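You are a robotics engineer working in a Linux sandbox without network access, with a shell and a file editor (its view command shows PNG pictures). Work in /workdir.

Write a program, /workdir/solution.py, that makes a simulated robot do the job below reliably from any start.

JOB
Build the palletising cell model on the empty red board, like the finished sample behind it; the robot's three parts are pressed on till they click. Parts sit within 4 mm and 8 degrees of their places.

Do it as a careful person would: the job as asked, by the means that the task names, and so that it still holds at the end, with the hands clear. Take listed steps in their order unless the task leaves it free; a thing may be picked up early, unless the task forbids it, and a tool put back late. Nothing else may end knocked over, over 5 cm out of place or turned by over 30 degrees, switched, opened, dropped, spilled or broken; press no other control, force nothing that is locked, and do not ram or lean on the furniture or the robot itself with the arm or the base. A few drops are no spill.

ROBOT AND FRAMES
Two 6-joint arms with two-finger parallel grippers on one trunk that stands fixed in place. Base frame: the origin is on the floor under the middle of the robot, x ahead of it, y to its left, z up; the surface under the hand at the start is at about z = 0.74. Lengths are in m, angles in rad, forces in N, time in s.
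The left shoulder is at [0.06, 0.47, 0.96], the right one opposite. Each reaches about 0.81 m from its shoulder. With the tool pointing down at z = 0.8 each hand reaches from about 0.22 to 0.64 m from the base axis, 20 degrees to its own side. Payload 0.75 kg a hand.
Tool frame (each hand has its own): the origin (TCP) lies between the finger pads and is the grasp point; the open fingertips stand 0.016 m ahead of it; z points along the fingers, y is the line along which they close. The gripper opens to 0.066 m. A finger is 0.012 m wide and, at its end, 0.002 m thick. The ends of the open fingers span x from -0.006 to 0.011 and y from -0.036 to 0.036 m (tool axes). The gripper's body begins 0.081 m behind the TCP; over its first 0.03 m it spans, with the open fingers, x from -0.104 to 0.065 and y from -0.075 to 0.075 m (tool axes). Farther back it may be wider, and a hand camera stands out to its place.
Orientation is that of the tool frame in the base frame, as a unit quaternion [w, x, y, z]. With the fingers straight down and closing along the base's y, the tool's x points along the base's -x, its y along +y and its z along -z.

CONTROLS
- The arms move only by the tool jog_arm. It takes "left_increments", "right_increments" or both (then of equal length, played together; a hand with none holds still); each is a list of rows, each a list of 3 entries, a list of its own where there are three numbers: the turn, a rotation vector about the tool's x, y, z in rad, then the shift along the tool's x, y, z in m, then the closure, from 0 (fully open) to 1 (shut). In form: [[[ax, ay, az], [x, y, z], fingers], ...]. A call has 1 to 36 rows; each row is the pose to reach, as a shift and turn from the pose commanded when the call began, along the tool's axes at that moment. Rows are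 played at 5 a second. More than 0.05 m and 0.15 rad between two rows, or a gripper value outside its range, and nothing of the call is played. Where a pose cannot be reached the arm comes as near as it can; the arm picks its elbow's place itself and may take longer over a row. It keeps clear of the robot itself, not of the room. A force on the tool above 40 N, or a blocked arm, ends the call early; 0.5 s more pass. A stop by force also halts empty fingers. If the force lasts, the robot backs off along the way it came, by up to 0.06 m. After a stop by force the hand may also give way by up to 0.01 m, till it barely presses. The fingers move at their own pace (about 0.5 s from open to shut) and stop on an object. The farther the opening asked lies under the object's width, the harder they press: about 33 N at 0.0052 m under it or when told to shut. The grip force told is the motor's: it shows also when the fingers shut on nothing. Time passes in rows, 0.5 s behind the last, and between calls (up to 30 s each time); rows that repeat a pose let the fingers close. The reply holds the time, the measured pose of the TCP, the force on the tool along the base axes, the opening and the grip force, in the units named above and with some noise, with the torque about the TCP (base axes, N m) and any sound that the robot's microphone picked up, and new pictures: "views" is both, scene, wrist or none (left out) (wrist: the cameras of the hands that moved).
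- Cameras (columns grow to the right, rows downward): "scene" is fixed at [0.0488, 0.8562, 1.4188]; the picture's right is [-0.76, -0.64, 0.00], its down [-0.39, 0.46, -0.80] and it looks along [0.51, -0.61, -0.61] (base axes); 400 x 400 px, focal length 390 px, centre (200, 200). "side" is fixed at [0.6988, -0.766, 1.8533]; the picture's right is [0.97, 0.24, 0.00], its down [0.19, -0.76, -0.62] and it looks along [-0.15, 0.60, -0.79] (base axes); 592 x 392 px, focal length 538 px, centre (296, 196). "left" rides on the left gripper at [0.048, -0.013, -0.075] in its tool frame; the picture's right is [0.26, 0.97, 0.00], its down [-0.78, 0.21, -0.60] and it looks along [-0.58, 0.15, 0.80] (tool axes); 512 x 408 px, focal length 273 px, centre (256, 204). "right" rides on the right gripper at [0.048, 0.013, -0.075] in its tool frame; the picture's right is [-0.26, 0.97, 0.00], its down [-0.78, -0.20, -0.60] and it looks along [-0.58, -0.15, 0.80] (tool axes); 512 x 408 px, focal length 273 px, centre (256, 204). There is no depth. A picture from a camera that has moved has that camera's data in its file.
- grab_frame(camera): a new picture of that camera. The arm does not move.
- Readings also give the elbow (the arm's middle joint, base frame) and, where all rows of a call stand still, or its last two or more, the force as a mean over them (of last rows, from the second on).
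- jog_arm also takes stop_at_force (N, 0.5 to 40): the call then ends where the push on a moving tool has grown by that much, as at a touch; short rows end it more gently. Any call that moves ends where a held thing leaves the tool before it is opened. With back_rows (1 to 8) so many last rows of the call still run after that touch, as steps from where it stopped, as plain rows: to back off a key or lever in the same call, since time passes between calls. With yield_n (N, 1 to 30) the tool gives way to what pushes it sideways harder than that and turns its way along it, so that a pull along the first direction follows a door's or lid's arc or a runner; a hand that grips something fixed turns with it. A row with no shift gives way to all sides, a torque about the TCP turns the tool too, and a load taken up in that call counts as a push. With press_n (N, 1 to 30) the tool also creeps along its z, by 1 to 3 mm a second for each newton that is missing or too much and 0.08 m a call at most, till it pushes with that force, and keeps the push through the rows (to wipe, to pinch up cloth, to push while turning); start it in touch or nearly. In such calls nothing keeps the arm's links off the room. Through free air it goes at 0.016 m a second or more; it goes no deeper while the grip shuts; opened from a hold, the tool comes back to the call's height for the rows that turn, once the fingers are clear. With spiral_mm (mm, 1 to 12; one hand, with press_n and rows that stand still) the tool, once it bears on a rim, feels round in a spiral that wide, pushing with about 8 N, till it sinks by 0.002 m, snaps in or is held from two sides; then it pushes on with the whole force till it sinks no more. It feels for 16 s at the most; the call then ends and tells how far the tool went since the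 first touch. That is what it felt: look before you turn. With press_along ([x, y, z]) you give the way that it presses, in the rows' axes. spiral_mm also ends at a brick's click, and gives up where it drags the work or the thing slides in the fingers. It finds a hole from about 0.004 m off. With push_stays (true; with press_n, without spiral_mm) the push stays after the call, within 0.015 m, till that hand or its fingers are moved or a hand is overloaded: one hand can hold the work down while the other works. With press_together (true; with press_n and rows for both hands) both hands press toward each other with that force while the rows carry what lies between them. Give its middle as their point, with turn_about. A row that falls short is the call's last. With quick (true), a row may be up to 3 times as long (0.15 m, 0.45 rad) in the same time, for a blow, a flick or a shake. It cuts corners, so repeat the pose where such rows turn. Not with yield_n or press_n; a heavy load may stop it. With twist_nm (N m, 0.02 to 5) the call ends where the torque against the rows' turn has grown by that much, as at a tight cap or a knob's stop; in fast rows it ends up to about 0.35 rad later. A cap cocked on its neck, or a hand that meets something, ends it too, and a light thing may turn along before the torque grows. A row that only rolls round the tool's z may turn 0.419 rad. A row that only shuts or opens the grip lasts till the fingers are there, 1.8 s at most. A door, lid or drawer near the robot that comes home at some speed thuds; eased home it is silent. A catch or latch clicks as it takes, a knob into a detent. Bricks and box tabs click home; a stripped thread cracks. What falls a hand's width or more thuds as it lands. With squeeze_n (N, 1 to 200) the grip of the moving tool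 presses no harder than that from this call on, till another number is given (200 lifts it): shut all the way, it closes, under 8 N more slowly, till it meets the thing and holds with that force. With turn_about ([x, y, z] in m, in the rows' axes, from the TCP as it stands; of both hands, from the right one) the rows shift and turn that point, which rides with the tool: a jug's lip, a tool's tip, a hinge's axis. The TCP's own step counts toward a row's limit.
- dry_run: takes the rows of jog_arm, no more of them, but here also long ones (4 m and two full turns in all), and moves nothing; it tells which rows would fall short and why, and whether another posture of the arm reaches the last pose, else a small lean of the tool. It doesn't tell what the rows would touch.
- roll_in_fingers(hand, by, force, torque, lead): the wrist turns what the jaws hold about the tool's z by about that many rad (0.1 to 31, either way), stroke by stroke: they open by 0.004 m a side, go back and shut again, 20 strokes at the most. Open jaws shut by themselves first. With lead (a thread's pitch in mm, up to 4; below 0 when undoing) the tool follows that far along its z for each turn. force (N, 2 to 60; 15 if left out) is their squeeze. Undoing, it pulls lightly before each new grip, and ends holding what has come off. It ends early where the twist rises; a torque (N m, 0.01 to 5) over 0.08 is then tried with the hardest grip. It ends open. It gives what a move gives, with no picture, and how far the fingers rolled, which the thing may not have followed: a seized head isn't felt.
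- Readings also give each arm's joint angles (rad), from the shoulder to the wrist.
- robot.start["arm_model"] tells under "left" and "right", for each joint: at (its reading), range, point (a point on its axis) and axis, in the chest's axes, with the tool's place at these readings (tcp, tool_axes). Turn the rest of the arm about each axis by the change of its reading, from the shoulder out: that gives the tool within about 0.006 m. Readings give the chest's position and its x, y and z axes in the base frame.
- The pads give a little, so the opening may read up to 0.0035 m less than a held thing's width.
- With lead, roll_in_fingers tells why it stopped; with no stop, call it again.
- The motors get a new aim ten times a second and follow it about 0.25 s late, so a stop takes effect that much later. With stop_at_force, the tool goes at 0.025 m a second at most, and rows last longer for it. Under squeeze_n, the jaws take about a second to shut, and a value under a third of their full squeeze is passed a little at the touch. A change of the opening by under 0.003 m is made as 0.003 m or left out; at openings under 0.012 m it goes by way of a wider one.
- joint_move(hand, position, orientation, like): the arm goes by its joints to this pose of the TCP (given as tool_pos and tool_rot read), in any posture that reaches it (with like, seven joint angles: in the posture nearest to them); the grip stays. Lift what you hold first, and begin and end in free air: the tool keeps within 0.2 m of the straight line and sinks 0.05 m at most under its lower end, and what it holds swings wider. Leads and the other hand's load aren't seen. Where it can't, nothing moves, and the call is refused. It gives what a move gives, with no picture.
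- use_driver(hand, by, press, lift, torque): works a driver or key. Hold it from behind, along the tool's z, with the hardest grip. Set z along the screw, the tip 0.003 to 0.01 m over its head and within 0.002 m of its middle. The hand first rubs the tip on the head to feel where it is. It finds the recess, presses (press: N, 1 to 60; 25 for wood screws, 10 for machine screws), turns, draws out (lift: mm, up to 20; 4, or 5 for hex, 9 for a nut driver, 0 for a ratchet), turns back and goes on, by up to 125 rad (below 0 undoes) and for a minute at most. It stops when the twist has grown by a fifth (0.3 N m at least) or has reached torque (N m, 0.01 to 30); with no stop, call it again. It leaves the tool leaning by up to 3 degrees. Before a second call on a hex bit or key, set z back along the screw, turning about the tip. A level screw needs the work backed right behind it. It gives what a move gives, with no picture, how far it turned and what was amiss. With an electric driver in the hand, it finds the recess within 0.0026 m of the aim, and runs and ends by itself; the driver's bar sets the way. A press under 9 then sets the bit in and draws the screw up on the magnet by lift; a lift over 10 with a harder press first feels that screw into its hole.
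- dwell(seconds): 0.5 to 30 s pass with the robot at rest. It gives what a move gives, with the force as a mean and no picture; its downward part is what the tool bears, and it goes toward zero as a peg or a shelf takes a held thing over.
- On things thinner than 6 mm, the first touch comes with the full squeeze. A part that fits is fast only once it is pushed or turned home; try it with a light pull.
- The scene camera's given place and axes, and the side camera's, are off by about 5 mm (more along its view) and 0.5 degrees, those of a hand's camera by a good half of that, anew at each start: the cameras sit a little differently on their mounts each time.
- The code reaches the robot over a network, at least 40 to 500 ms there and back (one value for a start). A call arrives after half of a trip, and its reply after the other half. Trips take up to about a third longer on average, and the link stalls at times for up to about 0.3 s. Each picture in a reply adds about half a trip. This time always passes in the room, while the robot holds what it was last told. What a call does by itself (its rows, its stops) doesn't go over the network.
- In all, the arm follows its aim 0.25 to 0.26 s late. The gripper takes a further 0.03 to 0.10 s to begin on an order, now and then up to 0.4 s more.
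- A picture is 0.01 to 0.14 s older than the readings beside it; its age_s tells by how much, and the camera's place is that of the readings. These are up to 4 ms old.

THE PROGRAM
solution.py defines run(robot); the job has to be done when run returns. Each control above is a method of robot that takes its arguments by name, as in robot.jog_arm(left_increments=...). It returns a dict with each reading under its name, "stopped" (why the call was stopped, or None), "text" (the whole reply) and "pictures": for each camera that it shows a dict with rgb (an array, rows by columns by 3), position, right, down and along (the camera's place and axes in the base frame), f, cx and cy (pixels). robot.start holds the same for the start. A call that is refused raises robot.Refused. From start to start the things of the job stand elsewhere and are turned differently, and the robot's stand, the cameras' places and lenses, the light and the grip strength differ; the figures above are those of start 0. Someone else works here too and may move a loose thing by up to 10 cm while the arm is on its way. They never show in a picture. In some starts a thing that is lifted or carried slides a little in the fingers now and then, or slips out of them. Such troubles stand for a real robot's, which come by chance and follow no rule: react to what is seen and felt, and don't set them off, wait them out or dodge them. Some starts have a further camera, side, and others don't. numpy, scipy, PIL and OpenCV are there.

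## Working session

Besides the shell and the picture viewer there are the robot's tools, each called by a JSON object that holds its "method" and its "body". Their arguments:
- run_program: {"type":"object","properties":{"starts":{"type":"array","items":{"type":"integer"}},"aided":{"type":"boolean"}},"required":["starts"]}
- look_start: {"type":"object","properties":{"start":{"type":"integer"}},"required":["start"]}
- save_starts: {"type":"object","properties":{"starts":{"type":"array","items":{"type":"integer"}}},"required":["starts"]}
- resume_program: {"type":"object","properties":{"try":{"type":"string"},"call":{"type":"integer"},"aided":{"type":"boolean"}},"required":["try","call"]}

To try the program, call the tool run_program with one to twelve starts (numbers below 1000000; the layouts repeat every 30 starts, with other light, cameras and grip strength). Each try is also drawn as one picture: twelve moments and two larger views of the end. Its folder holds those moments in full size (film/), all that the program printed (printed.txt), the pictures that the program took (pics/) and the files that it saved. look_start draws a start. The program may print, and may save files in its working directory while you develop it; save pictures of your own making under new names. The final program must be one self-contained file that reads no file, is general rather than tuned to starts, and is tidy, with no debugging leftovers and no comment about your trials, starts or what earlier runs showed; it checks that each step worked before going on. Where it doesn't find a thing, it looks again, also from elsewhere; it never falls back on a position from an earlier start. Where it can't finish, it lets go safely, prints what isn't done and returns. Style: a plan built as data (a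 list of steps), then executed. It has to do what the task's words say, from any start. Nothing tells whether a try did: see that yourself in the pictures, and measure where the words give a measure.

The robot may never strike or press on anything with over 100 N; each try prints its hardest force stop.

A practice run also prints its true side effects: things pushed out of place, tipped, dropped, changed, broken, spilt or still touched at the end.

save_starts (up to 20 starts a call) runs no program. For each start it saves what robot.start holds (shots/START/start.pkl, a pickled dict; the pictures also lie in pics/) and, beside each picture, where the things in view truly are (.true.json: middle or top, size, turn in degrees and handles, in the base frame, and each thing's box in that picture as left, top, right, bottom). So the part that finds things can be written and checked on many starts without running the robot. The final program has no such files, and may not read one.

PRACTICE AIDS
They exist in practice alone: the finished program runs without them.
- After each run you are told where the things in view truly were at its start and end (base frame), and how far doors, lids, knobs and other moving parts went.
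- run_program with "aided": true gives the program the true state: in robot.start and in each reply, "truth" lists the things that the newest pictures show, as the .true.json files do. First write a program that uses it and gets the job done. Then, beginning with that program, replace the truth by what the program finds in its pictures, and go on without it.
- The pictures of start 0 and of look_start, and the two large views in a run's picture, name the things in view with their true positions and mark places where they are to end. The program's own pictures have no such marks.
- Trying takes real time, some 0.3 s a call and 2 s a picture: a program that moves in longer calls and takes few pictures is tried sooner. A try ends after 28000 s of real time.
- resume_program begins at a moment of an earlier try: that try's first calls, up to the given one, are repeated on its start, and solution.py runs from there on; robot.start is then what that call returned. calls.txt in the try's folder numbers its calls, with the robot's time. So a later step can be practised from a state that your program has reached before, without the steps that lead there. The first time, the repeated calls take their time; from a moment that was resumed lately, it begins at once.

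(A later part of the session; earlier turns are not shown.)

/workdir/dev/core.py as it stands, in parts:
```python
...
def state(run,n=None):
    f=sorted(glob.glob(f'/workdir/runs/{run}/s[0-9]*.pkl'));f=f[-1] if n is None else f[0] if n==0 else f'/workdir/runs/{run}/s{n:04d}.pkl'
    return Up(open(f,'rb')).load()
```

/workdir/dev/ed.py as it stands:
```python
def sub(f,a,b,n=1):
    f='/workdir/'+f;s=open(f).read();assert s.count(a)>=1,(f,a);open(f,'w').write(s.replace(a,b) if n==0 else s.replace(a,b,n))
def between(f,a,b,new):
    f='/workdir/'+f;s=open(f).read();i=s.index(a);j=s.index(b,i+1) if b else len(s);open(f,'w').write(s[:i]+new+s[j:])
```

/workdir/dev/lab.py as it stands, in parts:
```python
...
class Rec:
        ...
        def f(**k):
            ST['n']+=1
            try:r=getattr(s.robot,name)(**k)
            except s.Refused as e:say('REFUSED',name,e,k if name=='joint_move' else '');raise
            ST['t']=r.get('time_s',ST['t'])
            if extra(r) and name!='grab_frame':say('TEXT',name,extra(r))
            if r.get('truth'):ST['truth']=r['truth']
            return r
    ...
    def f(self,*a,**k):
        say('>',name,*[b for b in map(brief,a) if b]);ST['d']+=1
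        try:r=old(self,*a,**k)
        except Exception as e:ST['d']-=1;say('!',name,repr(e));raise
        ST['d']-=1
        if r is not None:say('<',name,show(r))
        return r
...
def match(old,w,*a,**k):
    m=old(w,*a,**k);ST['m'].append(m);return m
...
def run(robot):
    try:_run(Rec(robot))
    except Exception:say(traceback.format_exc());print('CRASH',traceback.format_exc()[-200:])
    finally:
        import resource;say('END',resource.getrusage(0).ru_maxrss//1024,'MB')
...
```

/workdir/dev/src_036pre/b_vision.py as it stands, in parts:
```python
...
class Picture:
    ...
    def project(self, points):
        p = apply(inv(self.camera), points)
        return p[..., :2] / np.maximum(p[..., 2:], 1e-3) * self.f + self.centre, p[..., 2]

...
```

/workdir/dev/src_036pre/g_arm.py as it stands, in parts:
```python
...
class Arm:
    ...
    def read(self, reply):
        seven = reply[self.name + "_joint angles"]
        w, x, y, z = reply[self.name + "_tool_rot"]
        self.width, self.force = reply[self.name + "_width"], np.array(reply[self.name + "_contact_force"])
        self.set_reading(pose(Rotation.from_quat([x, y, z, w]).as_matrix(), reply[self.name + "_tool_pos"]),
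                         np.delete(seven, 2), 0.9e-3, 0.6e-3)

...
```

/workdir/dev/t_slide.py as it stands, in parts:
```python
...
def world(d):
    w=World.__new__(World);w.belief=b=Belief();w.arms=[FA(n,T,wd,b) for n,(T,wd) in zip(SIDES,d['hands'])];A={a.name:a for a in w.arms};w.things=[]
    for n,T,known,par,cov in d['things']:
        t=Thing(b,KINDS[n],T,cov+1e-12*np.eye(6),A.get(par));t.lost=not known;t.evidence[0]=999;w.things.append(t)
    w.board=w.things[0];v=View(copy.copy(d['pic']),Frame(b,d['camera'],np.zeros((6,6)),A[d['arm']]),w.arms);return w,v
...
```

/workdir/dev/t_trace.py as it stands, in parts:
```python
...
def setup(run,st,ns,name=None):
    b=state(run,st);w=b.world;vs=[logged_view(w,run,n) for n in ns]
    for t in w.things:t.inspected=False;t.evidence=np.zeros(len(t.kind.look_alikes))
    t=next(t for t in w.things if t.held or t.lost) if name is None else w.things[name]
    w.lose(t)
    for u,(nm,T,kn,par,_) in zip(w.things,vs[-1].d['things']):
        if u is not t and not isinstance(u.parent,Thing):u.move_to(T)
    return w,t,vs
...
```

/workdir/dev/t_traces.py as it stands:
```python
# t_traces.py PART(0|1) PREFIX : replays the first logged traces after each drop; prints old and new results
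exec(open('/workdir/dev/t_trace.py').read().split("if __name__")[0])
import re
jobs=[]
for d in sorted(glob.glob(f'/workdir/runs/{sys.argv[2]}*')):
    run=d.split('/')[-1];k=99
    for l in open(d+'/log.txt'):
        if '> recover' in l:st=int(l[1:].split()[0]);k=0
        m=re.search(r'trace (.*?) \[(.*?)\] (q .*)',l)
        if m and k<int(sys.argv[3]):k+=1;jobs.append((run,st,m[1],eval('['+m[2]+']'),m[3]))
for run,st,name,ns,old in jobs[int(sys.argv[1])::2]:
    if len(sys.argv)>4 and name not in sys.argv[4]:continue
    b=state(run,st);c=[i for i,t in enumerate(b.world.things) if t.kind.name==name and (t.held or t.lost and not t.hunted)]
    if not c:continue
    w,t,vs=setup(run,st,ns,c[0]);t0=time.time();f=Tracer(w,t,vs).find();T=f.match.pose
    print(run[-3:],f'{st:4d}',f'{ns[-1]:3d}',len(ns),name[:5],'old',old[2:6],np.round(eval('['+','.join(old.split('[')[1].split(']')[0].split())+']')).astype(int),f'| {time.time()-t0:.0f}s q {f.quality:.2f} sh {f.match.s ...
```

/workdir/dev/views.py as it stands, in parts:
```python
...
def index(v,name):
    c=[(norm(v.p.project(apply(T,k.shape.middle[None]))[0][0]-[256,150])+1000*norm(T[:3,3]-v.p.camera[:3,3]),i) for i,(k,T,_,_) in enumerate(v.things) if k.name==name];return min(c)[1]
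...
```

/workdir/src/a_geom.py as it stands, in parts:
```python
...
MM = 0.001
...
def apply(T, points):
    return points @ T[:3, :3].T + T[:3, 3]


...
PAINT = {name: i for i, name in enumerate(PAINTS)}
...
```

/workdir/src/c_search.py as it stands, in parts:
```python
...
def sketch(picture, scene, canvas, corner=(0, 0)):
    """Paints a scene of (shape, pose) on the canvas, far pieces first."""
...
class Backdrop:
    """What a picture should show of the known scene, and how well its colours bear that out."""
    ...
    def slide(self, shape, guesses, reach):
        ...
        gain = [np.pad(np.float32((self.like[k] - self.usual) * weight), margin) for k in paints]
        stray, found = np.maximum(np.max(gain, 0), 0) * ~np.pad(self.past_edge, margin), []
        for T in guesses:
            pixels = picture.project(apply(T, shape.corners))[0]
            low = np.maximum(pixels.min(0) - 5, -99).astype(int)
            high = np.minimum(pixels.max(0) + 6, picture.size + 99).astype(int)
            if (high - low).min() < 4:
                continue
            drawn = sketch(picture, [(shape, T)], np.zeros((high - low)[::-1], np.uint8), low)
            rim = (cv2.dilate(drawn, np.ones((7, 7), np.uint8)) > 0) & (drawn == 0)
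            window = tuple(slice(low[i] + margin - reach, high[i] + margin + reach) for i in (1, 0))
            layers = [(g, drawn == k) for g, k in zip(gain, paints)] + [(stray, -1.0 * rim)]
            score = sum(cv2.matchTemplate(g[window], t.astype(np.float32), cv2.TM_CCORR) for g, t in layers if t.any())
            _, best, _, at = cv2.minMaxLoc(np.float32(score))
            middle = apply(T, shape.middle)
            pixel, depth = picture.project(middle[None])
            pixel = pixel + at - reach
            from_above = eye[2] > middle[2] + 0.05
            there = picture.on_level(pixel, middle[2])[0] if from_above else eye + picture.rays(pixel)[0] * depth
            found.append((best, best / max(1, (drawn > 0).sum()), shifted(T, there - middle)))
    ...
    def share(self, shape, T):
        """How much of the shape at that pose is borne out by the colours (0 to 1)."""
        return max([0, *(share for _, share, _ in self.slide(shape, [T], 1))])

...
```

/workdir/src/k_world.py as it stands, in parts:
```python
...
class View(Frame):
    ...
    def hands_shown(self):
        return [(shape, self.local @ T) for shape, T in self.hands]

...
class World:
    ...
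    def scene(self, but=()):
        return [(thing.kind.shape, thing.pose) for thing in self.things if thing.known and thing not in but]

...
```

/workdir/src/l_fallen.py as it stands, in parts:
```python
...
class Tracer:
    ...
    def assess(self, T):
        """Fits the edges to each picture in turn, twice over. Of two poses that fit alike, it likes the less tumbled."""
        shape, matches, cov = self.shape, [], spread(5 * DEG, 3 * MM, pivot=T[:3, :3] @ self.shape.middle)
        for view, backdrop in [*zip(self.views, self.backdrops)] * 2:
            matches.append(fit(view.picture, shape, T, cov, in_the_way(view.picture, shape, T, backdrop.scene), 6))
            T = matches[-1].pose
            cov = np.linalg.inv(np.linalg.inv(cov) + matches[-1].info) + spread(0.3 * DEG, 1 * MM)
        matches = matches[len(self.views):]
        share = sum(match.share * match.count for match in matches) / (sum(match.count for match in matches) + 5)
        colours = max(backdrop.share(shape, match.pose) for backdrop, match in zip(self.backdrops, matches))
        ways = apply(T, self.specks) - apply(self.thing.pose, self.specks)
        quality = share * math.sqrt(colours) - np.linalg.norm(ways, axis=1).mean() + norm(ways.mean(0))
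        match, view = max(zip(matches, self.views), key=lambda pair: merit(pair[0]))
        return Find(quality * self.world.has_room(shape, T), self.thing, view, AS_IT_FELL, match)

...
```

```bash
cd /workdir && export OMP_NUM_THREADS=1 OPENBLAS_NUM_THREADS=1 && python - <<'E'
exec(open('/workdir/dev/ed.py').read())
sub('src/c_search.py','''            drawn = sketch(picture, [(shape, T)], np.zeros((high - low)[::-1], np.uint8), low)
            rim =''','''            drawn = sketch(picture, [(shape, T)], np.zeros((high - low)[::-1], np.uint8), low)
            if not drawn.any():
                continue
            rim =''')
E
grep -h "DROP\|trace post\|> recover" runs/036_start15[0128]/log.txt | cut -c1-150 | head -70; ls runs/036_start150 | grep "^s0"; sed -n 1,93p src/d_models.py | grep -n "POST\|PAINTS\|black" | head -20
```

```text
[233 539s c94 w649]  DROP left_increments 3 5
[233 542s c94 w649] > recover
[247 560s c99 w678]   trace post [61] q 0.35 share 0.42 n 27 [897.7 338.3 918. ] [-0.14, -0.99, 0.02]
[250 575s c107 w713]   trace post [61, 62] q 0.28 share 0.40 n 53 [906.3 356.1 917.3] [-0.08, 1.0, 0.04]
[252 586s c116 w743]   trace post [61, 62, 63] q 0.20 share 0.18 n 21 [909.3 349.3 915.4] [-0.07, -1.0, 0.01]
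[256 605s c121 w768]   trace post [64] q 0.30 share 0.45 n 40 [274.1  24.4 759.7] [0.51, -0.77, 0.38]
[258 615s c129 w797]   trace post [64, 65] q 0.23 share 0.47 n 77 [246.   26.6 740.5] [0.01, 1.0, -0.06]
[260 630s c139 w830]   trace post [64, 65, 66] q 0.15 share 0.46 n 78 [245.6  27.9 739.8] [-0.01, -1.0, -0.01]
[262 646s c144 w848]   trace post [67] q 0.14 share 0.66 n 17 [487.6 416.3 756.2] [0.45, 0.87, -0.2]
[265 664s c150 w872]   trace post [68] q 0.12 share 0.24 n 21 [893.6 530.3 780.1] [0.39, -0.57, -0.73]
[267 672s c155 w896]   trace post [69] q 0.07 share 0.81 n 12 [476.6 345.  800.6] [-0.43, -0.04, 0.9]
[269 682s c160 w912]   trace post [70] q -0.00 share 0.00 n 0 [438.3 334.7 845.4] [-0.08, -0.06, 1.0]
[271 693s c165 w932]   trace post [71] q 0.24 share 0.27 n 47 [ 772.6  179.1 1019.2] [-0.93, -0.37, 0.02]
[275 709s c172 w968]   trace post [71, 72] q 0.36 share 0.00 n 0 [909.3 416.1 849.7] [0.53, 0.81, -0.26]
[277 722s c181 w999]   trace post [71, 72, 73] q 0.33 share 0.00 n 0 [912.6 409.6 854. ] [-0.13, -0.99, 0.06]
[279 736s c191 w1037]   trace post [72, 73, 74] q 0.15 share 0.00 n 0 [896.7 391.4 877.5] [0.18, -0.65, 0.74]
[283 762s c196 w1061]   trace post [75] q 0.24 share 0.45 n 54 [641.  -19.4 760.8] [-0.93, 0.32, -0.16]
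[285 775s c203 w1093]   trace post [75, 76] q 0.18 share 0.00 n 0 [764.4 353.6 922.6] [0.98, -0.1, 0.16]
[289 792s c209 w1116]   trace post [77] q 0.17 share 0.25 n 45 [802.   10.8 842.8] [-0.41, -0.68, -0.61]
[294 809s c213 w1137]   trace post [78] q -0.00 share 0.00 n 0 [438.7 340.7 805.4] [0.13, 0.11, 0.99]
[297 819s c218 w1155]   trace post [79] q 0.44 share 0.62 n 42 [ 254.2 -182.6  749.6] [0.06, 1.0, 0.07]
[299 830s c226 w1180]   trace post [79, 80] q 0.36 share 0.51 n 75 [ 240.  -162.1  750.2] [-0.01, 1.0, 0.09]
[301 845s c235 w1203]   trace post [79, 80, 81] q 0.32 share 0.45 n 77 [ 233.8 -164.3  747.9] [0.01, -1.0, -0.04]
[304 866s c244 w1228]   trace post [80, 81, 82] q 0.19 share 0.00 n 0 [433.  347.3 893. ] [-0.3, 0.26, 0.92]
[306 878s c249 w1241]   trace post [83] q 0.42 share 0.48 n 91 [ 231.9 -284.4  746.5] [0.0, -1.0, -0.02]
[309 893s c256 w1257]   trace post [83, 84] q 0.26 share 0.52 n 90 [ 230.9 -266.4  749.3] [0.02, 1.0, -0.02]
[313 914s c266 w1282]   trace post [83, 84, 85] q 0.24 share 0.48 n 92 [ 231.8 -292.8  746.7] [-0.0, -1.0, -0.01]
[879 2281s c401 w2462] > recover
[885 2294s c406 w2474]   trace post [196] q 0.36 share 0.45 n 54 [275.4  45.9 775.1] [0.42, -0.64, 0.64]
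[890 2310s c414 w2489]   trace post [196, 197] q 0.13 share 0.05 n 43 [241.1  20.9 753.7] [0.27, -0.9, 0.33]
[893 2330s c419 w2502]   trace post [198] q -0.00 share 0.00 n 0 [880.  350.4 962.7] [0.03, -0.05, 1.0]
[895 2337s c424 w2511]   trace post [199] q 0.11 share 0.50 n 26 [496.1 368.1 776.5] [-0.72, -0.41, 0.56]
[897 2346s c428 w2521]   trace post [200] q 0.05 share 0.34 n 9 [446.9 316.1 885.1] [0.15, 0.71, 0.69]
[899 2357s c434 w2531]   trace post [201] q 0.19 share 0.21 n 46 [447.8 296.2 900.1] [-0.58, 0.8, 0.12]
[903 2372s c438 w2544]   trace post [202] q -0.00 share 0.00 n 0 [447.9 343.  890.5] [-0.01, 0.26, 0.97]
[907 2385s c443 w2557]   trace post [203] q -0.00 share 0.00 n 0 [1023.   199.2 1289.9] [0.05, 0.04, 1.0]
[909 2395s c448 w2568]   trace post [204] q 0.04 share 0.06 n 27 [460.1 282.  936. ] [0.61, -0.78, -0.14]
[913 2408s c453 w2581]   trace post [205] q 0.30 share 0.50 n 48 [888.2 398.4 858.4] [0.36, 0.76, 0.54]
[917 2421s c460 w2594]   trace post [205, 206] q 0.70 share 0.82 n 29 [861.2 406.1 933.7] [0.25, -0.93, -0.28]
[932 2484s c470 w2638] > recover
[937 2497s c476 w2652]   trace post [211] q 0.45 share 0.49 n 57 [921.8 407.9 853.2] [-0.41, -0.86, 0.31]
[941 2513s c483 w2669]   trace post [211, 212] q 0.42 share 0.44 n 42 [939.3 425.3 839.6] [0.06, 1.0, -0.04]
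[946 2536s c492 w2693]   trace post [211, 212, 213] q 0.31 share 0.47 n 58 [944.4 425.9 836. ] [0.18, 0.97, -0.14]
[950 2555s c501 w2710]   trace post [212, 213, 214] q 0.43 share 0.47 n 43 [942.2 425.5 846.8] [-0.06, 1.0, 0.06]
[967 2612s c511 w2755] > recover
[972 2628s c516 w2773]   trace post [220] q 0.46 share 0.49 n 70 [920.  408.9 844.1] [0.34, 0.92, -0.17]
[976 2646s c523 w2793]   trace post [220, 221] q 0.19 share 0.46 n 62 [948.9 421.9 836.2] [-0.02, -1.0, 0.01]
[980 2664s c528 w2808]   trace post [222] q 0.15 share 0.17 n 52 [933.5 396.  810.1] [-0.01, 0.58, -0.81]
[985 2681s c533 w2827]   trace post [223] q 0.12 share 0.23 n 24 [842.6 301.8 895.8] [0.54, 0.79, 0.27]
[989 2696s c538 w2842]   trace post [224] q 0.35 share 0.42 n 54 [931.3 396.6 801.2] [-0.14, 0.14, -0.98]
[994 2719s c545 w2867]   trace post [224, 225] q 0.09 share 0.23 n 16 [927.8 400.7 813.3] [0.01, 0.92, -0.4]
[998 2736s c550 w2880]   trace post [226] q 0.31 share 0.41 n 77 [851.9 262.4 896.6] [0.57, 0.8, -0.19]
[1002 2751s c557 w2896]   trace post [226, 227] q 0.26 share 0.71 n 15 [912.3 293.4 913.7] [0.31, 0.05, 0.95]
[1004 2762s c567 w2920]   trace post [226, 227, 228] q 0.08 share 0.00 n 0 [918.  356.2 910.3] [-0.47, 0.63, -0.62]
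[1008 2780s c572 w2939]   trace post [229] q 0.21 share 0.69 n 14 [243.2 656.5 782.5] [-0.31, 0.39, 0.87]
[1011 2792s c577 w2958]   trace post [230] q 0.31 share 0.36 n 55 [904.5 136.2 915.8] [-0.55, 0.82, 0.16]
[1016 2808s c585 w2979]   trace post [230, 231] q 0.13 share 0.29 n 60 [918.1 157.8 921.8] [-0.16, 0.98, 0.14]
[1020 2828s c589 w2994]   trace post [232] q 0.08 share 0.28 n 17 [463.6 316.  853.5] [-0.58, 0.8, -0.16]
[1022 2835s c594 w3002]   trace post [233] q 0.20 share 0.31 n 32 [228.6 156.9 757.9] [0.1, -0.93, 0.35]
[1024 2843s c599 w3016]   trace post [234] q 0.46 share 0.50 n 113 [253.7  43.8 745.6] [0.03, 1.0, 0.06]
[1026 2855s c607 w3031]   trace post [234, 235] q 0.23 share 0.45 n 81 [235.6  43.  752. ] [0.04, 0.99, -0.09]
[1028 2869s c616 w3050]   trace post [234, 235, 236] q 0.20 share 0.47 n 77 [236.1  36.8 750.6] [-0.06, 0.98, 0.17]
[1030 2883s c620 w3061]   trace post [237] q 0.41 share 0.75 n 41 [ 568.4 -439.4  748.6] [0.98, 0.13, 0.11]
[1034 2898s c626 w3075]   trace post [237, 238] q -0.00 share 0.62 n 42 [ 568.3 -453.8  737. ] [-1.0, 0.0, 0.02]
[1038 2912s c631 w3089]   trace post [239] q -0.00 share 0.00 n 0 [ 965.3  441.9 1246.5] [-0.02, 1.0, 0.05]
[1040 2920s c635 w3098]   trace post [240] q -0.00 share 0.00 n 0 [ 965.3  441.9 1246.5] [-0.02, 1.0, 0.05]
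[1044 2935s c639 w3111]   trace post [241] q 0.15 share 0.16 n 66 [ 686.3 -479.7  757. ] [-0.96, -0.2, -0.22]
[1048 2951s c644 w3125]   trace post [242] q 0.21 share 0.34 n 18 [ 930.  -222.2  795.8] [0.37, -0.44, -0.82]
[1050 2961s c648 w3134]   trace post [243] q -0.00 share 0.00 n 0 [ 965.3  441.9 1246.5] [-0.02, 1.0, 0.05]
[1052 2968s c652 w3143]   trace post [244] q -0.00 share 0.00 n 0 [ 965.3  441.9 1246.5] [-0.02, 1.0, 0.05]
s0026.pkl
s0233.pkl
s0879.pkl
s0932.pkl
s0967.pkl
24:POST = painted("black", [chamfered(ring(4.95, 16), 0, 100, 0.9, 0)])
27:PALLET = painted("black", [chamfered(oblong(56, 96), 0, 3, 0.8, 0), prism(oblong(56, 96), 11.2, 16)] + [
33:           + painted("black", [door_mark(oblong(2.95, 15.5), -17.1, 54.2)]
35:BASE = (painted("black", [chamfered(oblong(46, 46, 9), 0, 13.6, 0.6, 0.7),
42:    + painted("black", [across(ring(10.9, 20) + [0, 40], 17.1)])
49:    + painted("black", [across(ring(9, 20) + [0, 30.1], 14.4), box(-27.6, -10, -8.9, 8.9, 20.5, 39.8),
58:POST_SEATS = [np.add(MAGAZINE, 27.2 * rot_z(a * DEG)[:2, 0]) for a in (90, 210, 330)]
62:    painted("black", [prism(oblong(338.8, 218.6), 0, DECK - 0.2)])
69:            + [p for seat in POST_SEATS for p in painted("slate", walls(ring(5.5, 12), 3, 0, 14.1, 0.9, 1.5), seat)],
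```

```bash
cd /workdir && export OMP_NUM_THREADS=1 OPENBLAS_NUM_THREADS=1 && python - <<'E'
exec(open('/workdir/dev/ed.py').read())
sub('src/l_fallen.py','''        """Fits the edges to each picture in turn, twice over. Of two poses that fit alike, it likes the less tumbled."""''',
'''        """Fits the edges to each picture in turn, twice over. Of poses that fit alike, it likes the less tumbled."""''')
s=open('dev/t_traces.py').read()
s=s[:s.index("    print(run[-3:]")]+'''    sh=t.kind.shape;c2=max(Backdrop(v.picture,w.scene()+v.hands_shown(),2).share(sh,T) for v in vs);c1=max(Backdrop(v.picture,w.scene()+v.hands_shown(),1).share(sh,T) for v in vs)
    print(run[-3:],st,ns[-1],len(ns),name[:5],f'q {f.quality:.2f} sh {f.match.share:.2f} n {f.match.count:.0f} c2 {c2:.2f} c1 {c1:.2f}',np.round(apply(T,sh.middle)*1000).astype(int),round(T[2,2],1),flush=True)
'''
open('dev/t_traces.py','w').write(s)
E
(timeout 570 python dev/t_traces.py 0 036 3 post,beacon,wheel > /tmp/a0.txt 2>&1 &  timeout 570 python dev/t_traces.py 1 036 3 post,beacon,wheel > /tmp/a1.txt 2>&1; wait); sort -n /tmp/a0.txt /tmp/a1.txt -k1,1 -k2,2 -k3,3 | cut -c1-110
```

```text
150 233 61 1 post q 0.06 sh 0.16 n 18 c2 0.29 c1 0.41 [924 332 913] 0.0
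150 233 62 2 post q -0.00 sh 0.00 n 0 c2 0.00 c1 0.00 [ 986  163 1289] 1.0
150 233 63 3 post q 0.04 sh 0.00 n 0 c2 0.10 c1 0.29 [ 834  221 1033] 0.7
150 879 196 1 post q 0.10 sh 0.74 n 40 c2 0.03 c1 0.01 [452 345 798] 1.0
150 879 197 2 post q 0.06 sh 0.57 n 8 c2 0.03 c1 0.04 [844 393 786] 1.0
150 879 198 1 post q 0.21 sh 0.66 n 12 c2 0.22 c1 0.41 [475 384 789] 0.8
150 932 211 1 post q -0.00 sh 0.00 n 0 c2 0.00 c1 0.00 [1058   49 1251] -0.2
150 932 212 2 post q -0.00 sh 0.00 n 0 c2 0.00 c1 0.00 [1058   49 1251] -0.2
150 932 213 3 post q -0.00 sh 0.00 n 0 c2 0.00 c1 0.00 [1043  -30 1260] -0.1
150 967 220 1 post q -0.00 sh 0.00 n 0 c2 0.00 c1 0.00 [ 958  447 1245] 0.0
150 967 221 2 post q -0.00 sh 0.00 n 0 c2 0.00 c1 0.00 [ 958  447 1245] 0.0
150 967 222 1 post q -0.00 sh 0.00 n 0 c2 0.00 c1 0.00 [ 958  447 1245] 0.0
151 191 48 1 post q -0.00 sh 0.00 n 0 c2 0.00 c1 0.00 [808  69 876] 1.0
151 191 49 1 post q 0.48 sh 0.93 n 16 c2 0.46 c1 0.41 [511 236 745] 0.1
151 191 50 1 post q 0.14 sh 0.71 n 29 c2 0.05 c1 0.00 [454 115 803] 1.0
151 687 147 1 beaco q 0.70 sh 0.94 n 86 c2 0.62 c1 0.80 [ 541 -127  760] 0.0
151 687 148 2 beaco q 0.79 sh 0.97 n 92 c2 0.73 c1 0.83 [ 540 -126  762] 0.0
151 1148 229 1 wheel q 0.39 sh 0.93 n 29 c2 0.25 c1 0.30 [416 133 831] 1.0
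151 1148 230 2 wheel q 0.52 sh 0.93 n 39 c2 0.38 c1 0.42 [416 133 830] 1.0
151 1148 231 3 wheel q 0.51 sh 0.92 n 42 c2 0.39 c1 0.43 [416 132 830] 1.0
151 1160 233 1 post q 0.27 sh 1.00 n 43 c2 0.09 c1 0.30 [484 275 744] 0.0
151 1160 234 1 post q 0.29 sh 1.00 n 42 c2 0.11 c1 0.28 [485 275 743] 0.0
151 1160 235 1 post q 0.39 sh 0.99 n 34 c2 0.21 c1 0.30 [483 272 747] 0.1
152 71 19 1 wheel q 0.60 sh 0.73 n 38 c2 0.86 c1 0.91 [468 282 747] 1.0
152 71 20 2 wheel q 0.71 sh 0.89 n 46 c2 0.83 c1 0.90 [466 282 752] 1.0
152 264 66 1 post q 0.17 sh 0.97 n 26 c2 0.04 c1 0.09 [458 174 806] 1.0
152 264 67 1 post q 0.31 sh 0.89 n 11 c2 0.26 c1 0.32 [472 259 776] 0.3
152 264 68 2 post q 0.23 sh 0.60 n 18 c2 0.25 c1 0.30 [472 258 775] 0.3
152 959 197 1 post q -0.00 sh 0.95 n 12 c2 0.00 c1 0.00 [459 179 808] 1.0
152 959 198 1 post q 0.42 sh 0.94 n 39 c2 0.25 c1 0.27 [455 171 800] 1.0
152 959 199 2 post q 0.45 sh 0.88 n 24 c2 0.38 c1 0.41 [415 106 761] 0.0
152 987 206 1 post q -0.01 sh 0.66 n 9 c2 0.00 c1 0.00 [ 604 -136  821] 0.9
152 987 207 1 post q -0.01 sh 0.42 n 7 c2 0.00 c1 0.00 [598 -94 806] 0.8
152 987 208 1 post q -0.00 sh 0.62 n 14 c2 0.00 c1 0.00 [851 -74 864] 0.4
152 1069 235 1 post q -0.01 sh 0.69 n 7 c2 0.00 c1 0.00 [602 -97 806] 0.8
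152 1069 236 1 post q -0.01 sh 0.70 n 8 c2 0.00 c1 0.00 [605 -95 808] 0.8
152 1069 237 1 post q -0.00 sh 0.59 n 12 c2 0.00 c1 0.00 [861 -78 863] 0.3
152 1143 260 1 post q -0.01 sh 0.55 n 9 c2 0.00 c1 0.00 [603 -98 808] 0.8
152 1143 261 1 post q -0.00 sh 0.64 n 7 c2 0.00 c1 0.00 [ 550 -112  841] 0.9
152 1143 262 1 post q -0.00 sh 0.00 n 0 c2 0.00 c1 0.00 [882 -78 849] 0.1
154 167 39 1 post q 0.40 sh 0.94 n 6 c2 0.62 c1 0.60 [ 410 -276  783] 0.5
154 167 40 1 post q 0.30 sh 0.83 n 21 c2 0.21 c1 0.23 [320 133 766] -0.1
154 167 41 2 post q 0.34 sh 0.52 n 80 c2 0.60 c1 0.52 [231  -8 748] -0.1
154 1062 219 1 post q -0.03 sh 0.16 n 62 c2 0.00 c1 0.22 [ 942 -693  764] 0.3
154 1062 220 2 post q -0.00 sh 0.25 n 32 c2 0.00 c1 0.25 [ 939 -726  766] 0.3
154 1062 221 3 post q -0.00 sh 0.31 n 63 c2 0.00 c1 0.22 [ 947 -696  771] -0.0
154 1096 229 1 post q -0.00 sh 0.48 n 67 c2 0.00 c1 0.36 [ 938 -692  765] -0.2
154 1096 230 2 post q -0.00 sh 0.52 n 64 c2 0.00 c1 0.34 [ 951 -683  748] -0.0
154 1096 231 3 post q -0.00 sh 0.49 n 58 c2 0.00 c1 0.44 [ 947 -712  751] -0.0
154 1149 247 1 post q -0.00 sh 0.48 n 64 c2 0.00 c1 0.32 [ 937 -705  766] 0.2
154 1149 248 2 post q -0.00 sh 0.52 n 66 c2 0.00 c1 0.39 [ 939 -681  763] 0.2
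154 1149 249 3 post q 0.26 sh 0.59 n 114 c2 0.46 c1 0.69 [ 788 -612  770] 0.2
155 140 31 1 wheel q 0.24 sh 0.87 n 27 c2 0.11 c1 0.15 [458 113 792] 0.9
155 140 32 1 wheel q 0.32 sh 0.70 n 18 c2 0.35 c1 0.46 [252 294 749] 1.0
155 140 33 2 wheel q 0.20 sh 0.67 n 19 c2 0.38 c1 0.48 [246 304 744] 1.0
157 139 35 1 post q -0.00 sh 0.00 n 0 c2 0.00 c1 0.00 [1048 -149 1288] 1.0
157 139 36 2 post q -0.00 sh 0.00 n 0 c2 0.00 c1 0.00 [ 975 -130 1289] 1.0
157 139 37 1 post q 0.48 sh 0.82 n 67 c2 0.40 c1 0.55 [481  70 762] 0.0
158 119 27 1 wheel q 0.63 sh 0.87 n 30 c2 0.69 c1 0.78 [450 144 772] 1.0
158 119 28 2 wheel q 0.79 sh 0.92 n 72 c2 0.86 c1 0.93 [450 143 768] 1.0
158 240 54 1 post q 0.57 sh 0.97 n 60 c2 0.40 c1 0.48 [460 298 748] -0.0
158 240 55 1 post q 0.41 sh 0.99 n 43 c2 0.22 c1 0.31 [461 300 745] -0.1
158 240 56 2 post q 0.57 sh 0.84 n 76 c2 0.47 c1 0.57 [461 300 746] 0.0
160 75 19 1 wheel q 0.58 sh 0.78 n 37 c2 0.72 c1 0.82 [333 190 753] 1.0
160 75 20 2 wheel q 0.63 sh 0.83 n 41 c2 0.72 c1 0.81 [333 191 752] 1.0
160 99 24 1 wheel q 0.68 sh 0.88 n 41 c2 0.75 c1 0.84 [403 160 769] 1.0
160 99 25 2 wheel q 0.77 sh 0.91 n 40 c2 0.82 c1 0.91 [402 161 768] 1.0
160 405 86 1 wheel q 0.56 sh 0.78 n 35 c2 0.68 c1 0.74 [430 353 747] 1.0
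160 405 87 2 wheel q 0.61 sh 0.84 n 44 c2 0.65 c1 0.67 [428 355 751] 1.0
160 405 88 3 wheel q 0.65 sh 0.82 n 43 c2 0.66 c1 0.67 [428 355 751] 1.0
162 469 99 1 beaco q 0.58 sh 0.89 n 60 c2 0.50 c1 0.65 [433 -75 761] -0.0
162 469 100 2 beaco q 0.54 sh 0.82 n 88 c2 0.56 c1 0.65 [434 -73 763] 0.0
162 469 101 3 beaco q 0.58 sh 0.94 n 67 c2 0.56 c1 0.68 [433 -74 763] 0.0
163 247 53 1 post q 0.25 sh 0.84 n 37 c2 0.11 c1 0.14 [514 -11 766] -0.1
163 247 54 2 post q 0.21 sh 0.85 n 39 c2 0.08 c1 0.14 [516  -7 774] -0.2
163 247 55 1 post q 0.25 sh 0.87 n 32 c2 0.12 c1 0.17 [510 -11 763] 0.2
163 371 89 1 post q 0.42 sh 0.98 n 55 c2 0.23 c1 0.34 [504  -8 765] -0.1
163 371 90 2 post q 0.42 sh 0.92 n 79 c2 0.19 c1 0.31 [506  -6 768] 0.1
163 409 96 1 post q 0.08 sh 0.90 n 36 c2 0.01 c1 0.08 [428 -95 762] -0.1
163 409 97 2 post q 0.41 sh 0.85 n 79 c2 0.26 c1 0.31 [430 -97 766] 0.1
163 409 98 1 post q 0.23 sh 0.86 n 10 c2 0.17 c1 0.19 [618 -96 759] 0.3
163 838 163 1 wheel q 0.63 sh 0.84 n 29 c2 0.78 c1 0.87 [595 152 750] 1.0
163 838 164 2 wheel q 0.67 sh 0.88 n 27 c2 0.73 c1 0.85 [593 149 752] 1.0
163 901 172 1 wheel q 0.77 sh 0.94 n 41 c2 0.85 c1 0.92 [559  70 767] 1.0
163 901 173 2 wheel q 0.71 sh 0.94 n 41 c2 0.86 c1 0.93 [559  70 767] 1.0
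163 978 183 1 wheel q 0.56 sh 0.79 n 29 c2 0.70 c1 0.83 [519 102 746] 1.0
163 978 184 2 wheel q 0.72 sh 0.87 n 42 c2 0.82 c1 0.90 [519  96 752] 1.0
163 1065 196 1 wheel q 0.31 sh 1.00 n 16 c2 0.17 c1 0.20 [550 -14 780] 0.1
163 1065 197 1 wheel q 0.15 sh 0.64 n 22 c2 0.09 c1 0.10 [532 -29 825] -0.1
163 1065 198 1 wheel q 0.44 sh 1.00 n 25 c2 0.29 c1 0.31 [550  -8 789] 0.0
163 1730 327 1 wheel q 0.24 sh 0.71 n 20 c2 0.18 c1 0.21 [543  -9 795] 0.8
163 1730 328 1 wheel q 0.04 sh 0.21 n 8 c2 0.12 c1 0.19 [ 551 -436  750] 0.4
163 1730 329 1 wheel q 0.06 sh 0.26 n 59 c2 0.07 c1 0.08 [544 -12 807] 0.7
163 1823 365 1 wheel q 0.03 sh 0.53 n 6 c2 0.01 c1 0.01 [275 -64 852] 0.1
163 1823 366 1 wheel q 0.28 sh 0.79 n 22 c2 0.19 c1 0.25 [542   4 781] 0.1
163 1823 367 2 wheel q 0.09 sh 0.37 n 31 c2 0.06 c1 0.05 [551  -3 807] 0.9
163 1868 384 1 post q 0.22 sh 0.91 n 35 c2 0.08 c1 0.11 [442  51 767] -0.0
163 1868 385 2 post q 0.63 sh 0.99 n 67 c2 0.47 c1 0.56 [440  55 760] -0.0
163 1875 386 1 post q 0.24 sh 0.60 n 43 c2 0.22 c1 0.27 [516 -11 948] 0.1
163 1875 387 2 post q 0.19 sh 0.58 n 38 c2 0.14 c1 0.16 [521 -14 950] -0.0
163 1875 388 1 post q 0.16 sh 0.61 n 44 c2 0.10 c1 0.04 [552 -18 816] 0.6
163 1940 410 1 wheel q 0.45 sh 0.67 n 39 c2 0.60 c1 0.64 [546  -8 792] 0.9
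163 1940 411 2 wheel q 0.64 sh 0.97 n 42 c2 0.67 c1 0.72 [544  -7 790] -0.0
163 1940 412 3 wheel q 0.66 sh 0.98 n 44 c2 0.68 c1 0.72 [545  -7 790] -0.0
163 1951 414 1 wheel q -0.00 sh 0.77 n 23 c2 0.00 c1 0.00 [ 368 -158  772] 1.0
163 1951 415 1 wheel q -0.00 sh 0.58 n 34 c2 0.00 c1 0.00 [551 -23 821] 0.5
163 1951 416 1 wheel q -0.00 sh 0.00 n 0 c2 0.00 c1 0.00 [598  27 871] 0.6
163 1998 432 1 wheel q 0.02 sh 0.41 n 15 c2 0.00 c1 0.01 [275 -66 850] 0.9
163 1998 433 1 wheel q 0.11 sh 0.72 n 13 c2 0.05 c1 0.06 [538  22 767] 0.3
163 1998 434 2 wheel q 0.00 sh 0.59 n 24 c2 0.30 c1 0.31 [199 194 750] 1.0
163 2045 453 1 post q 0.55 sh 0.99 n 60 c2 0.36 c1 0.45 [439  54 759] 0.1
163 2045 454 2 post q 0.59 sh 0.96 n 67 c2 0.39 c1 0.53 [440  53 760] 0.0
163 2049 455 1 post q 0.04 sh 0.16 n 23 c2 0.11 c1 0.44 [919 585 774] 0.7
163 2049 456 1 post q -0.00 sh 0.16 n 59 c2 0.00 c1 0.24 [937 433 785] 0.8
163 2049 457 1 post q 0.03 sh 0.12 n 67 c2 0.09 c1 0.45 [ 682  -62 1001] 0.3
163 2157 489 1 wheel q 0.31 sh 0.50 n 35 c2 0.58 c1 0.63 [548  -6 787] 0.5
163 2157 490 2 wheel q 0.36 sh 0.62 n 52 c2 0.57 c1 0.60 [544  -6 792] 0.9
163 2157 491 3 wheel q 0.68 sh 0.98 n 47 c2 0.73 c1 0.80 [544  -7 790] -0.0
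163 2170 493 1 wheel q 0.00 sh 0.51 n 5 c2 0.07 c1 0.07 [211 260 762] -0.2
163 2170 494 1 wheel q 0.00 sh 0.72 n 4 c2 0.04 c1 0.05 [211 253 763] -0.0
163 2170 495 1 wheel q 0.00 sh 0.44 n 13 c2 0.16 c1 0.16 [207 280 761] 0.2
163 2219 511 1 wheel q -0.01 sh 0.37 n 27 c2 0.00 c1 0.00 [531  21 817] 0.2
163 2219 512 1 wheel q -0.00 sh 0.44 n 27 c2 0.00 c1 0.00 [540 -28 809] 0.6
163 2219 513 1 wheel q -0.00 sh 0.00 n 0 c2 0.00 c1 0.00 [ 524 -168  753] 0.9
163 2269 530 1 post q 0.17 sh 0.40 n 75 c2 0.20 c1 0.44 [470  25 952] 0.0
163 2269 531 2 post q 0.15 sh 0.00 n 0 c2 0.17 c1 0.41 [482  18 948] -0.1
163 2269 532 1 post q 0.15 sh 0.24 n 125 c2 0.41 c1 0.44 [447  26 948] -0.1
163 2281 535 1 post q 0.34 sh 0.87 n 19 c2 0.24 c1 0.29 [834 103 830] 0.0
163 2281 536 2 post q 0.07 sh 0.36 n 24 c2 0.08 c1 0.12 [804 130 851] 0.8
163 2281 537 1 post q -0.00 sh 0.00 n 0 c2 0.07 c1 0.08 [598 605 746] -0.1
```

```bash
cd /workdir && export OMP_NUM_THREADS=1 OPENBLAS_NUM_THREADS=1 && cat > /tmp/t.py <<'E'
exec(open('/workdir/dev/t_trace.py').read().split("if __name__")[0])
rows=[]
for run,st,n,mid in (('036_start151',1160,233,(484,275,744)),('036_start152',264,66,(458,174,806)),('036_start163',247,53,(514,-11,766)),('036_start150',233,61,(464,333,806)),('036_start150',233,62,(464,333,806)),('036_start150',879,196,(464,333,806))):
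    b=state(run,st);c=[i for i,t in enumerate(b.world.things) if t.kind.name=='post' and (t.held or t.lost and not t.hunted)]
    w,t,vs=setup(run,st,[n],c[0]);p=vs[0].picture
    px=p.project(np.array([mid])*MM)[0][0].astype(int);B=Backdrop(p,w.scene()+vs[0].hands_shown())
    ims=[(255*(p.rgb[...,::-1]/255.)**.7).astype(np.uint8),cv2.cvtColor(np.uint8(255*B.like[PAINT['black']]),cv2.COLOR_GRAY2BGR),cv2.cvtColor(np.uint8(255*B.usual),cv2.COLOR_GRAY2BGR)]
    rows.append(np.vstack([cv2.resize(cv2.copyMakeBorder(im,70,70,70,70,0)[px[1]:px[1]+140,px[0]:px[0]+140],None,fx=1.8,fy=1.8) for im in ims]))
cv2.imwrite('/workdir/view/a.png',np.hstack(rows))
E
python /tmp/t.py; sed -n 1,22p src/d_models.py; grep -n "^PAINTS" -A16 src/*.py
```

```text
# ---------------------------------------------------------------- what the things look like (mm)

def at(x=0.0, y=0.0, z=0.0, yaw=0.0):
    return pose(rot_z(yaw * DEG), np.array([x, y, z]) * MM)


def moved(pieces, T):
    return [(paint, apply(T, corners * MM) / MM) for paint, corners in pieces]


def chamfered(outline, z0, z1, below, above):
    return loft((grown(outline, -below), z0), (outline, z0 + below),
                (outline, z1 - above), (grown(outline, -above), z1))


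def door_mark(outline, x, z):
    return across(outline + [x, z], 0.04) - [0, 15.98, 0]


WHEEL = painted("cheese", [loft(*[(ring(r, 32), z) for r, z in (
src/a_geom.py:110:PAINTS = {
src/a_geom.py-111-    "unknown": ((0, 0, 0), (0, 0, 0), 0),
src/a_geom.py-112-    "finger": ((0, 0, 0), (0, 0, 0), 0),
src/a_geom.py-113-    "table": ((0.05, 0, 0), (-0.7, 0, -0.03), 1),
src/a_geom.py-114-    "red": ((-0.08, 0.65, -0.33), (-0.8, 0.58, -0.33), 2),
src/a_geom.py-115-    "slate": ((-0.25, -0.21, -0.36), (-0.85, -0.19, -0.35), 1.2),
src/a_geom.py-116-    "black": ((-0.7, -0.2, -0.34), (-1.6, -0.13, -0.29), 1.4),
src/a_geom.py-117-    "cream": ((0.5, -0.16, -0.17), (-0.3, -0.11, -0.15), 1),
src/a_geom.py-118-    "grey": ((0.48, -0.19, -0.24), (-0.35, -0.14, -0.19), 1),
src/a_geom.py-119-    "cheese": ((0.34, -0.01, 0.06), (-0.35, 0.12, 0.3), 1.2),
src/a_geom.py-120-    "yellow": ((0.1, -0.01, 0.72), (-0.85, 0.03, 0.85), 2.5),
src/a_geom.py-121-    "white": ((0.55, -0.18, -0.3), (-0.2, -0.16, -0.27), 1),
src/a_geom.py-122-    "green": ((0, -0.75, 0.35), (-0.5, -0.7, 0.3), 3),
src/a_geom.py-123-    "amber": ((0.1, 0.17, 0.7), (-0.4, 0.25, 0.8), 2),
src/a_geom.py-124-    "steel": ((0.4, -0.2, -0.33), (-0.5, -0.19, -0.33), 1.2),
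src/a_geom.py-125-}
src/a_geom.py-126-PAINT = {name: i for i, name in enumerate(PAINTS)}Traceback (most recent call last):
  File "/tmp/t.py", line 9, in <module>
    cv2.imwrite('/workdir/view/a.png',np.hstack(rows))
                                      ~~~~~~~~~^^^^^^
    return _nx.concatenate(arrs, 1, dtype=dtype, casting=casting)
           ~~~~~~~~~~~~~~~^^^^^^^^^^^^^^^^^^^^^^^^^^^^^^^^^^^^^^^
ValueError: all the input array dimensions except for the concatenation axis must match exactly, but along dimension 0, the array at index 0 has size 756 and the array at index 4 has size 69
```

View /workdir/view/a.png

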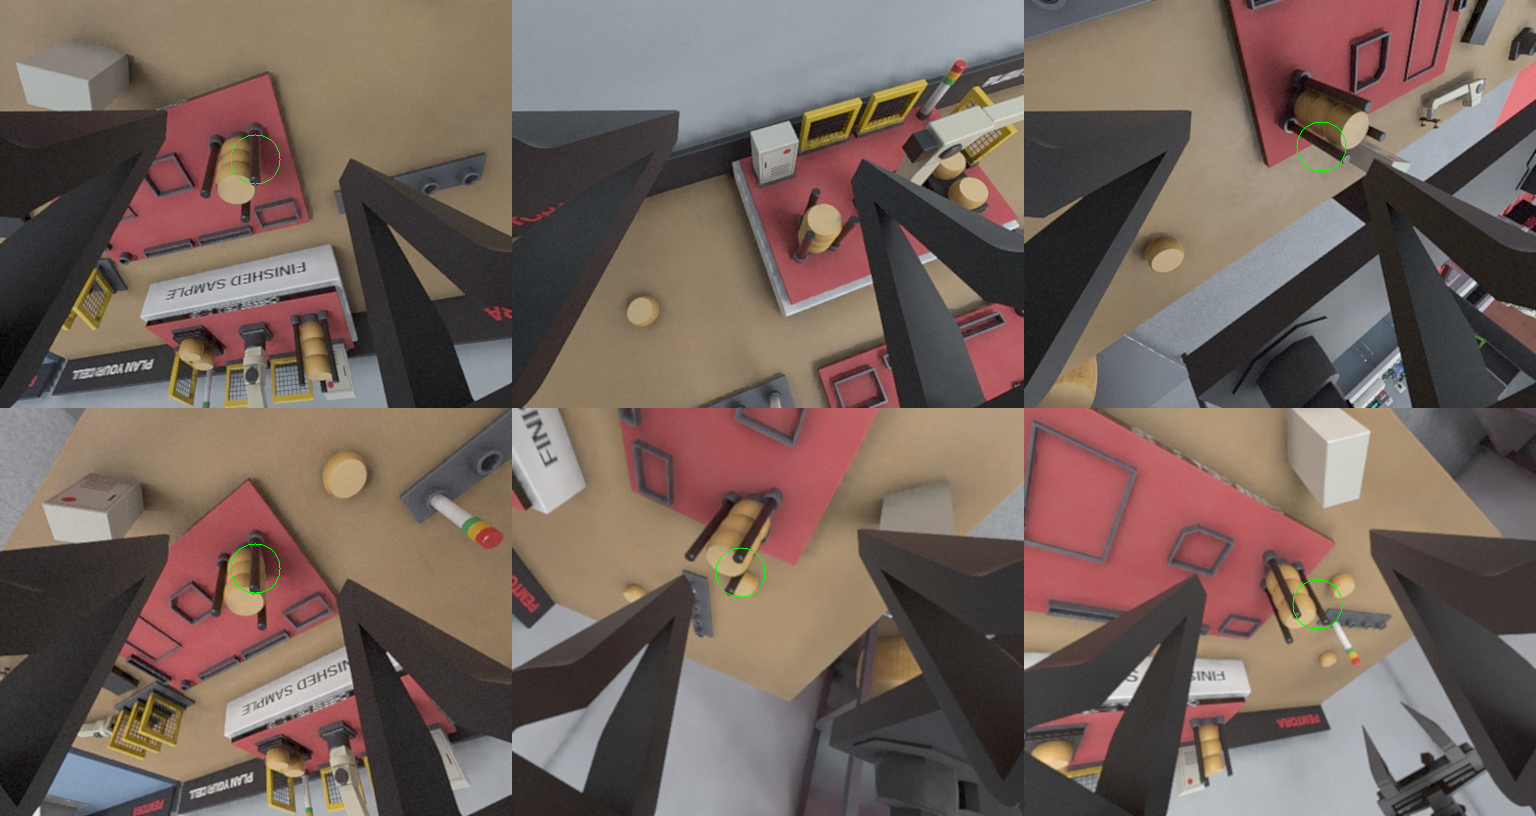

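```bash
cd /workdir && export OMP_NUM_THREADS=1 OPENBLAS_NUM_THREADS=1 && sed -i "s/,('036_start150',233,62,(464,333,806))//; s/px=p.project(np.array(\[mid\])\*MM)\[0\]\[0\].astype(int)/px=np.clip(p.project(np.array([mid])*MM)[0][0].astype(int),0,[511,407])/" /tmp/t.py && python /tmp/t.py
```

```text
(no output)
```

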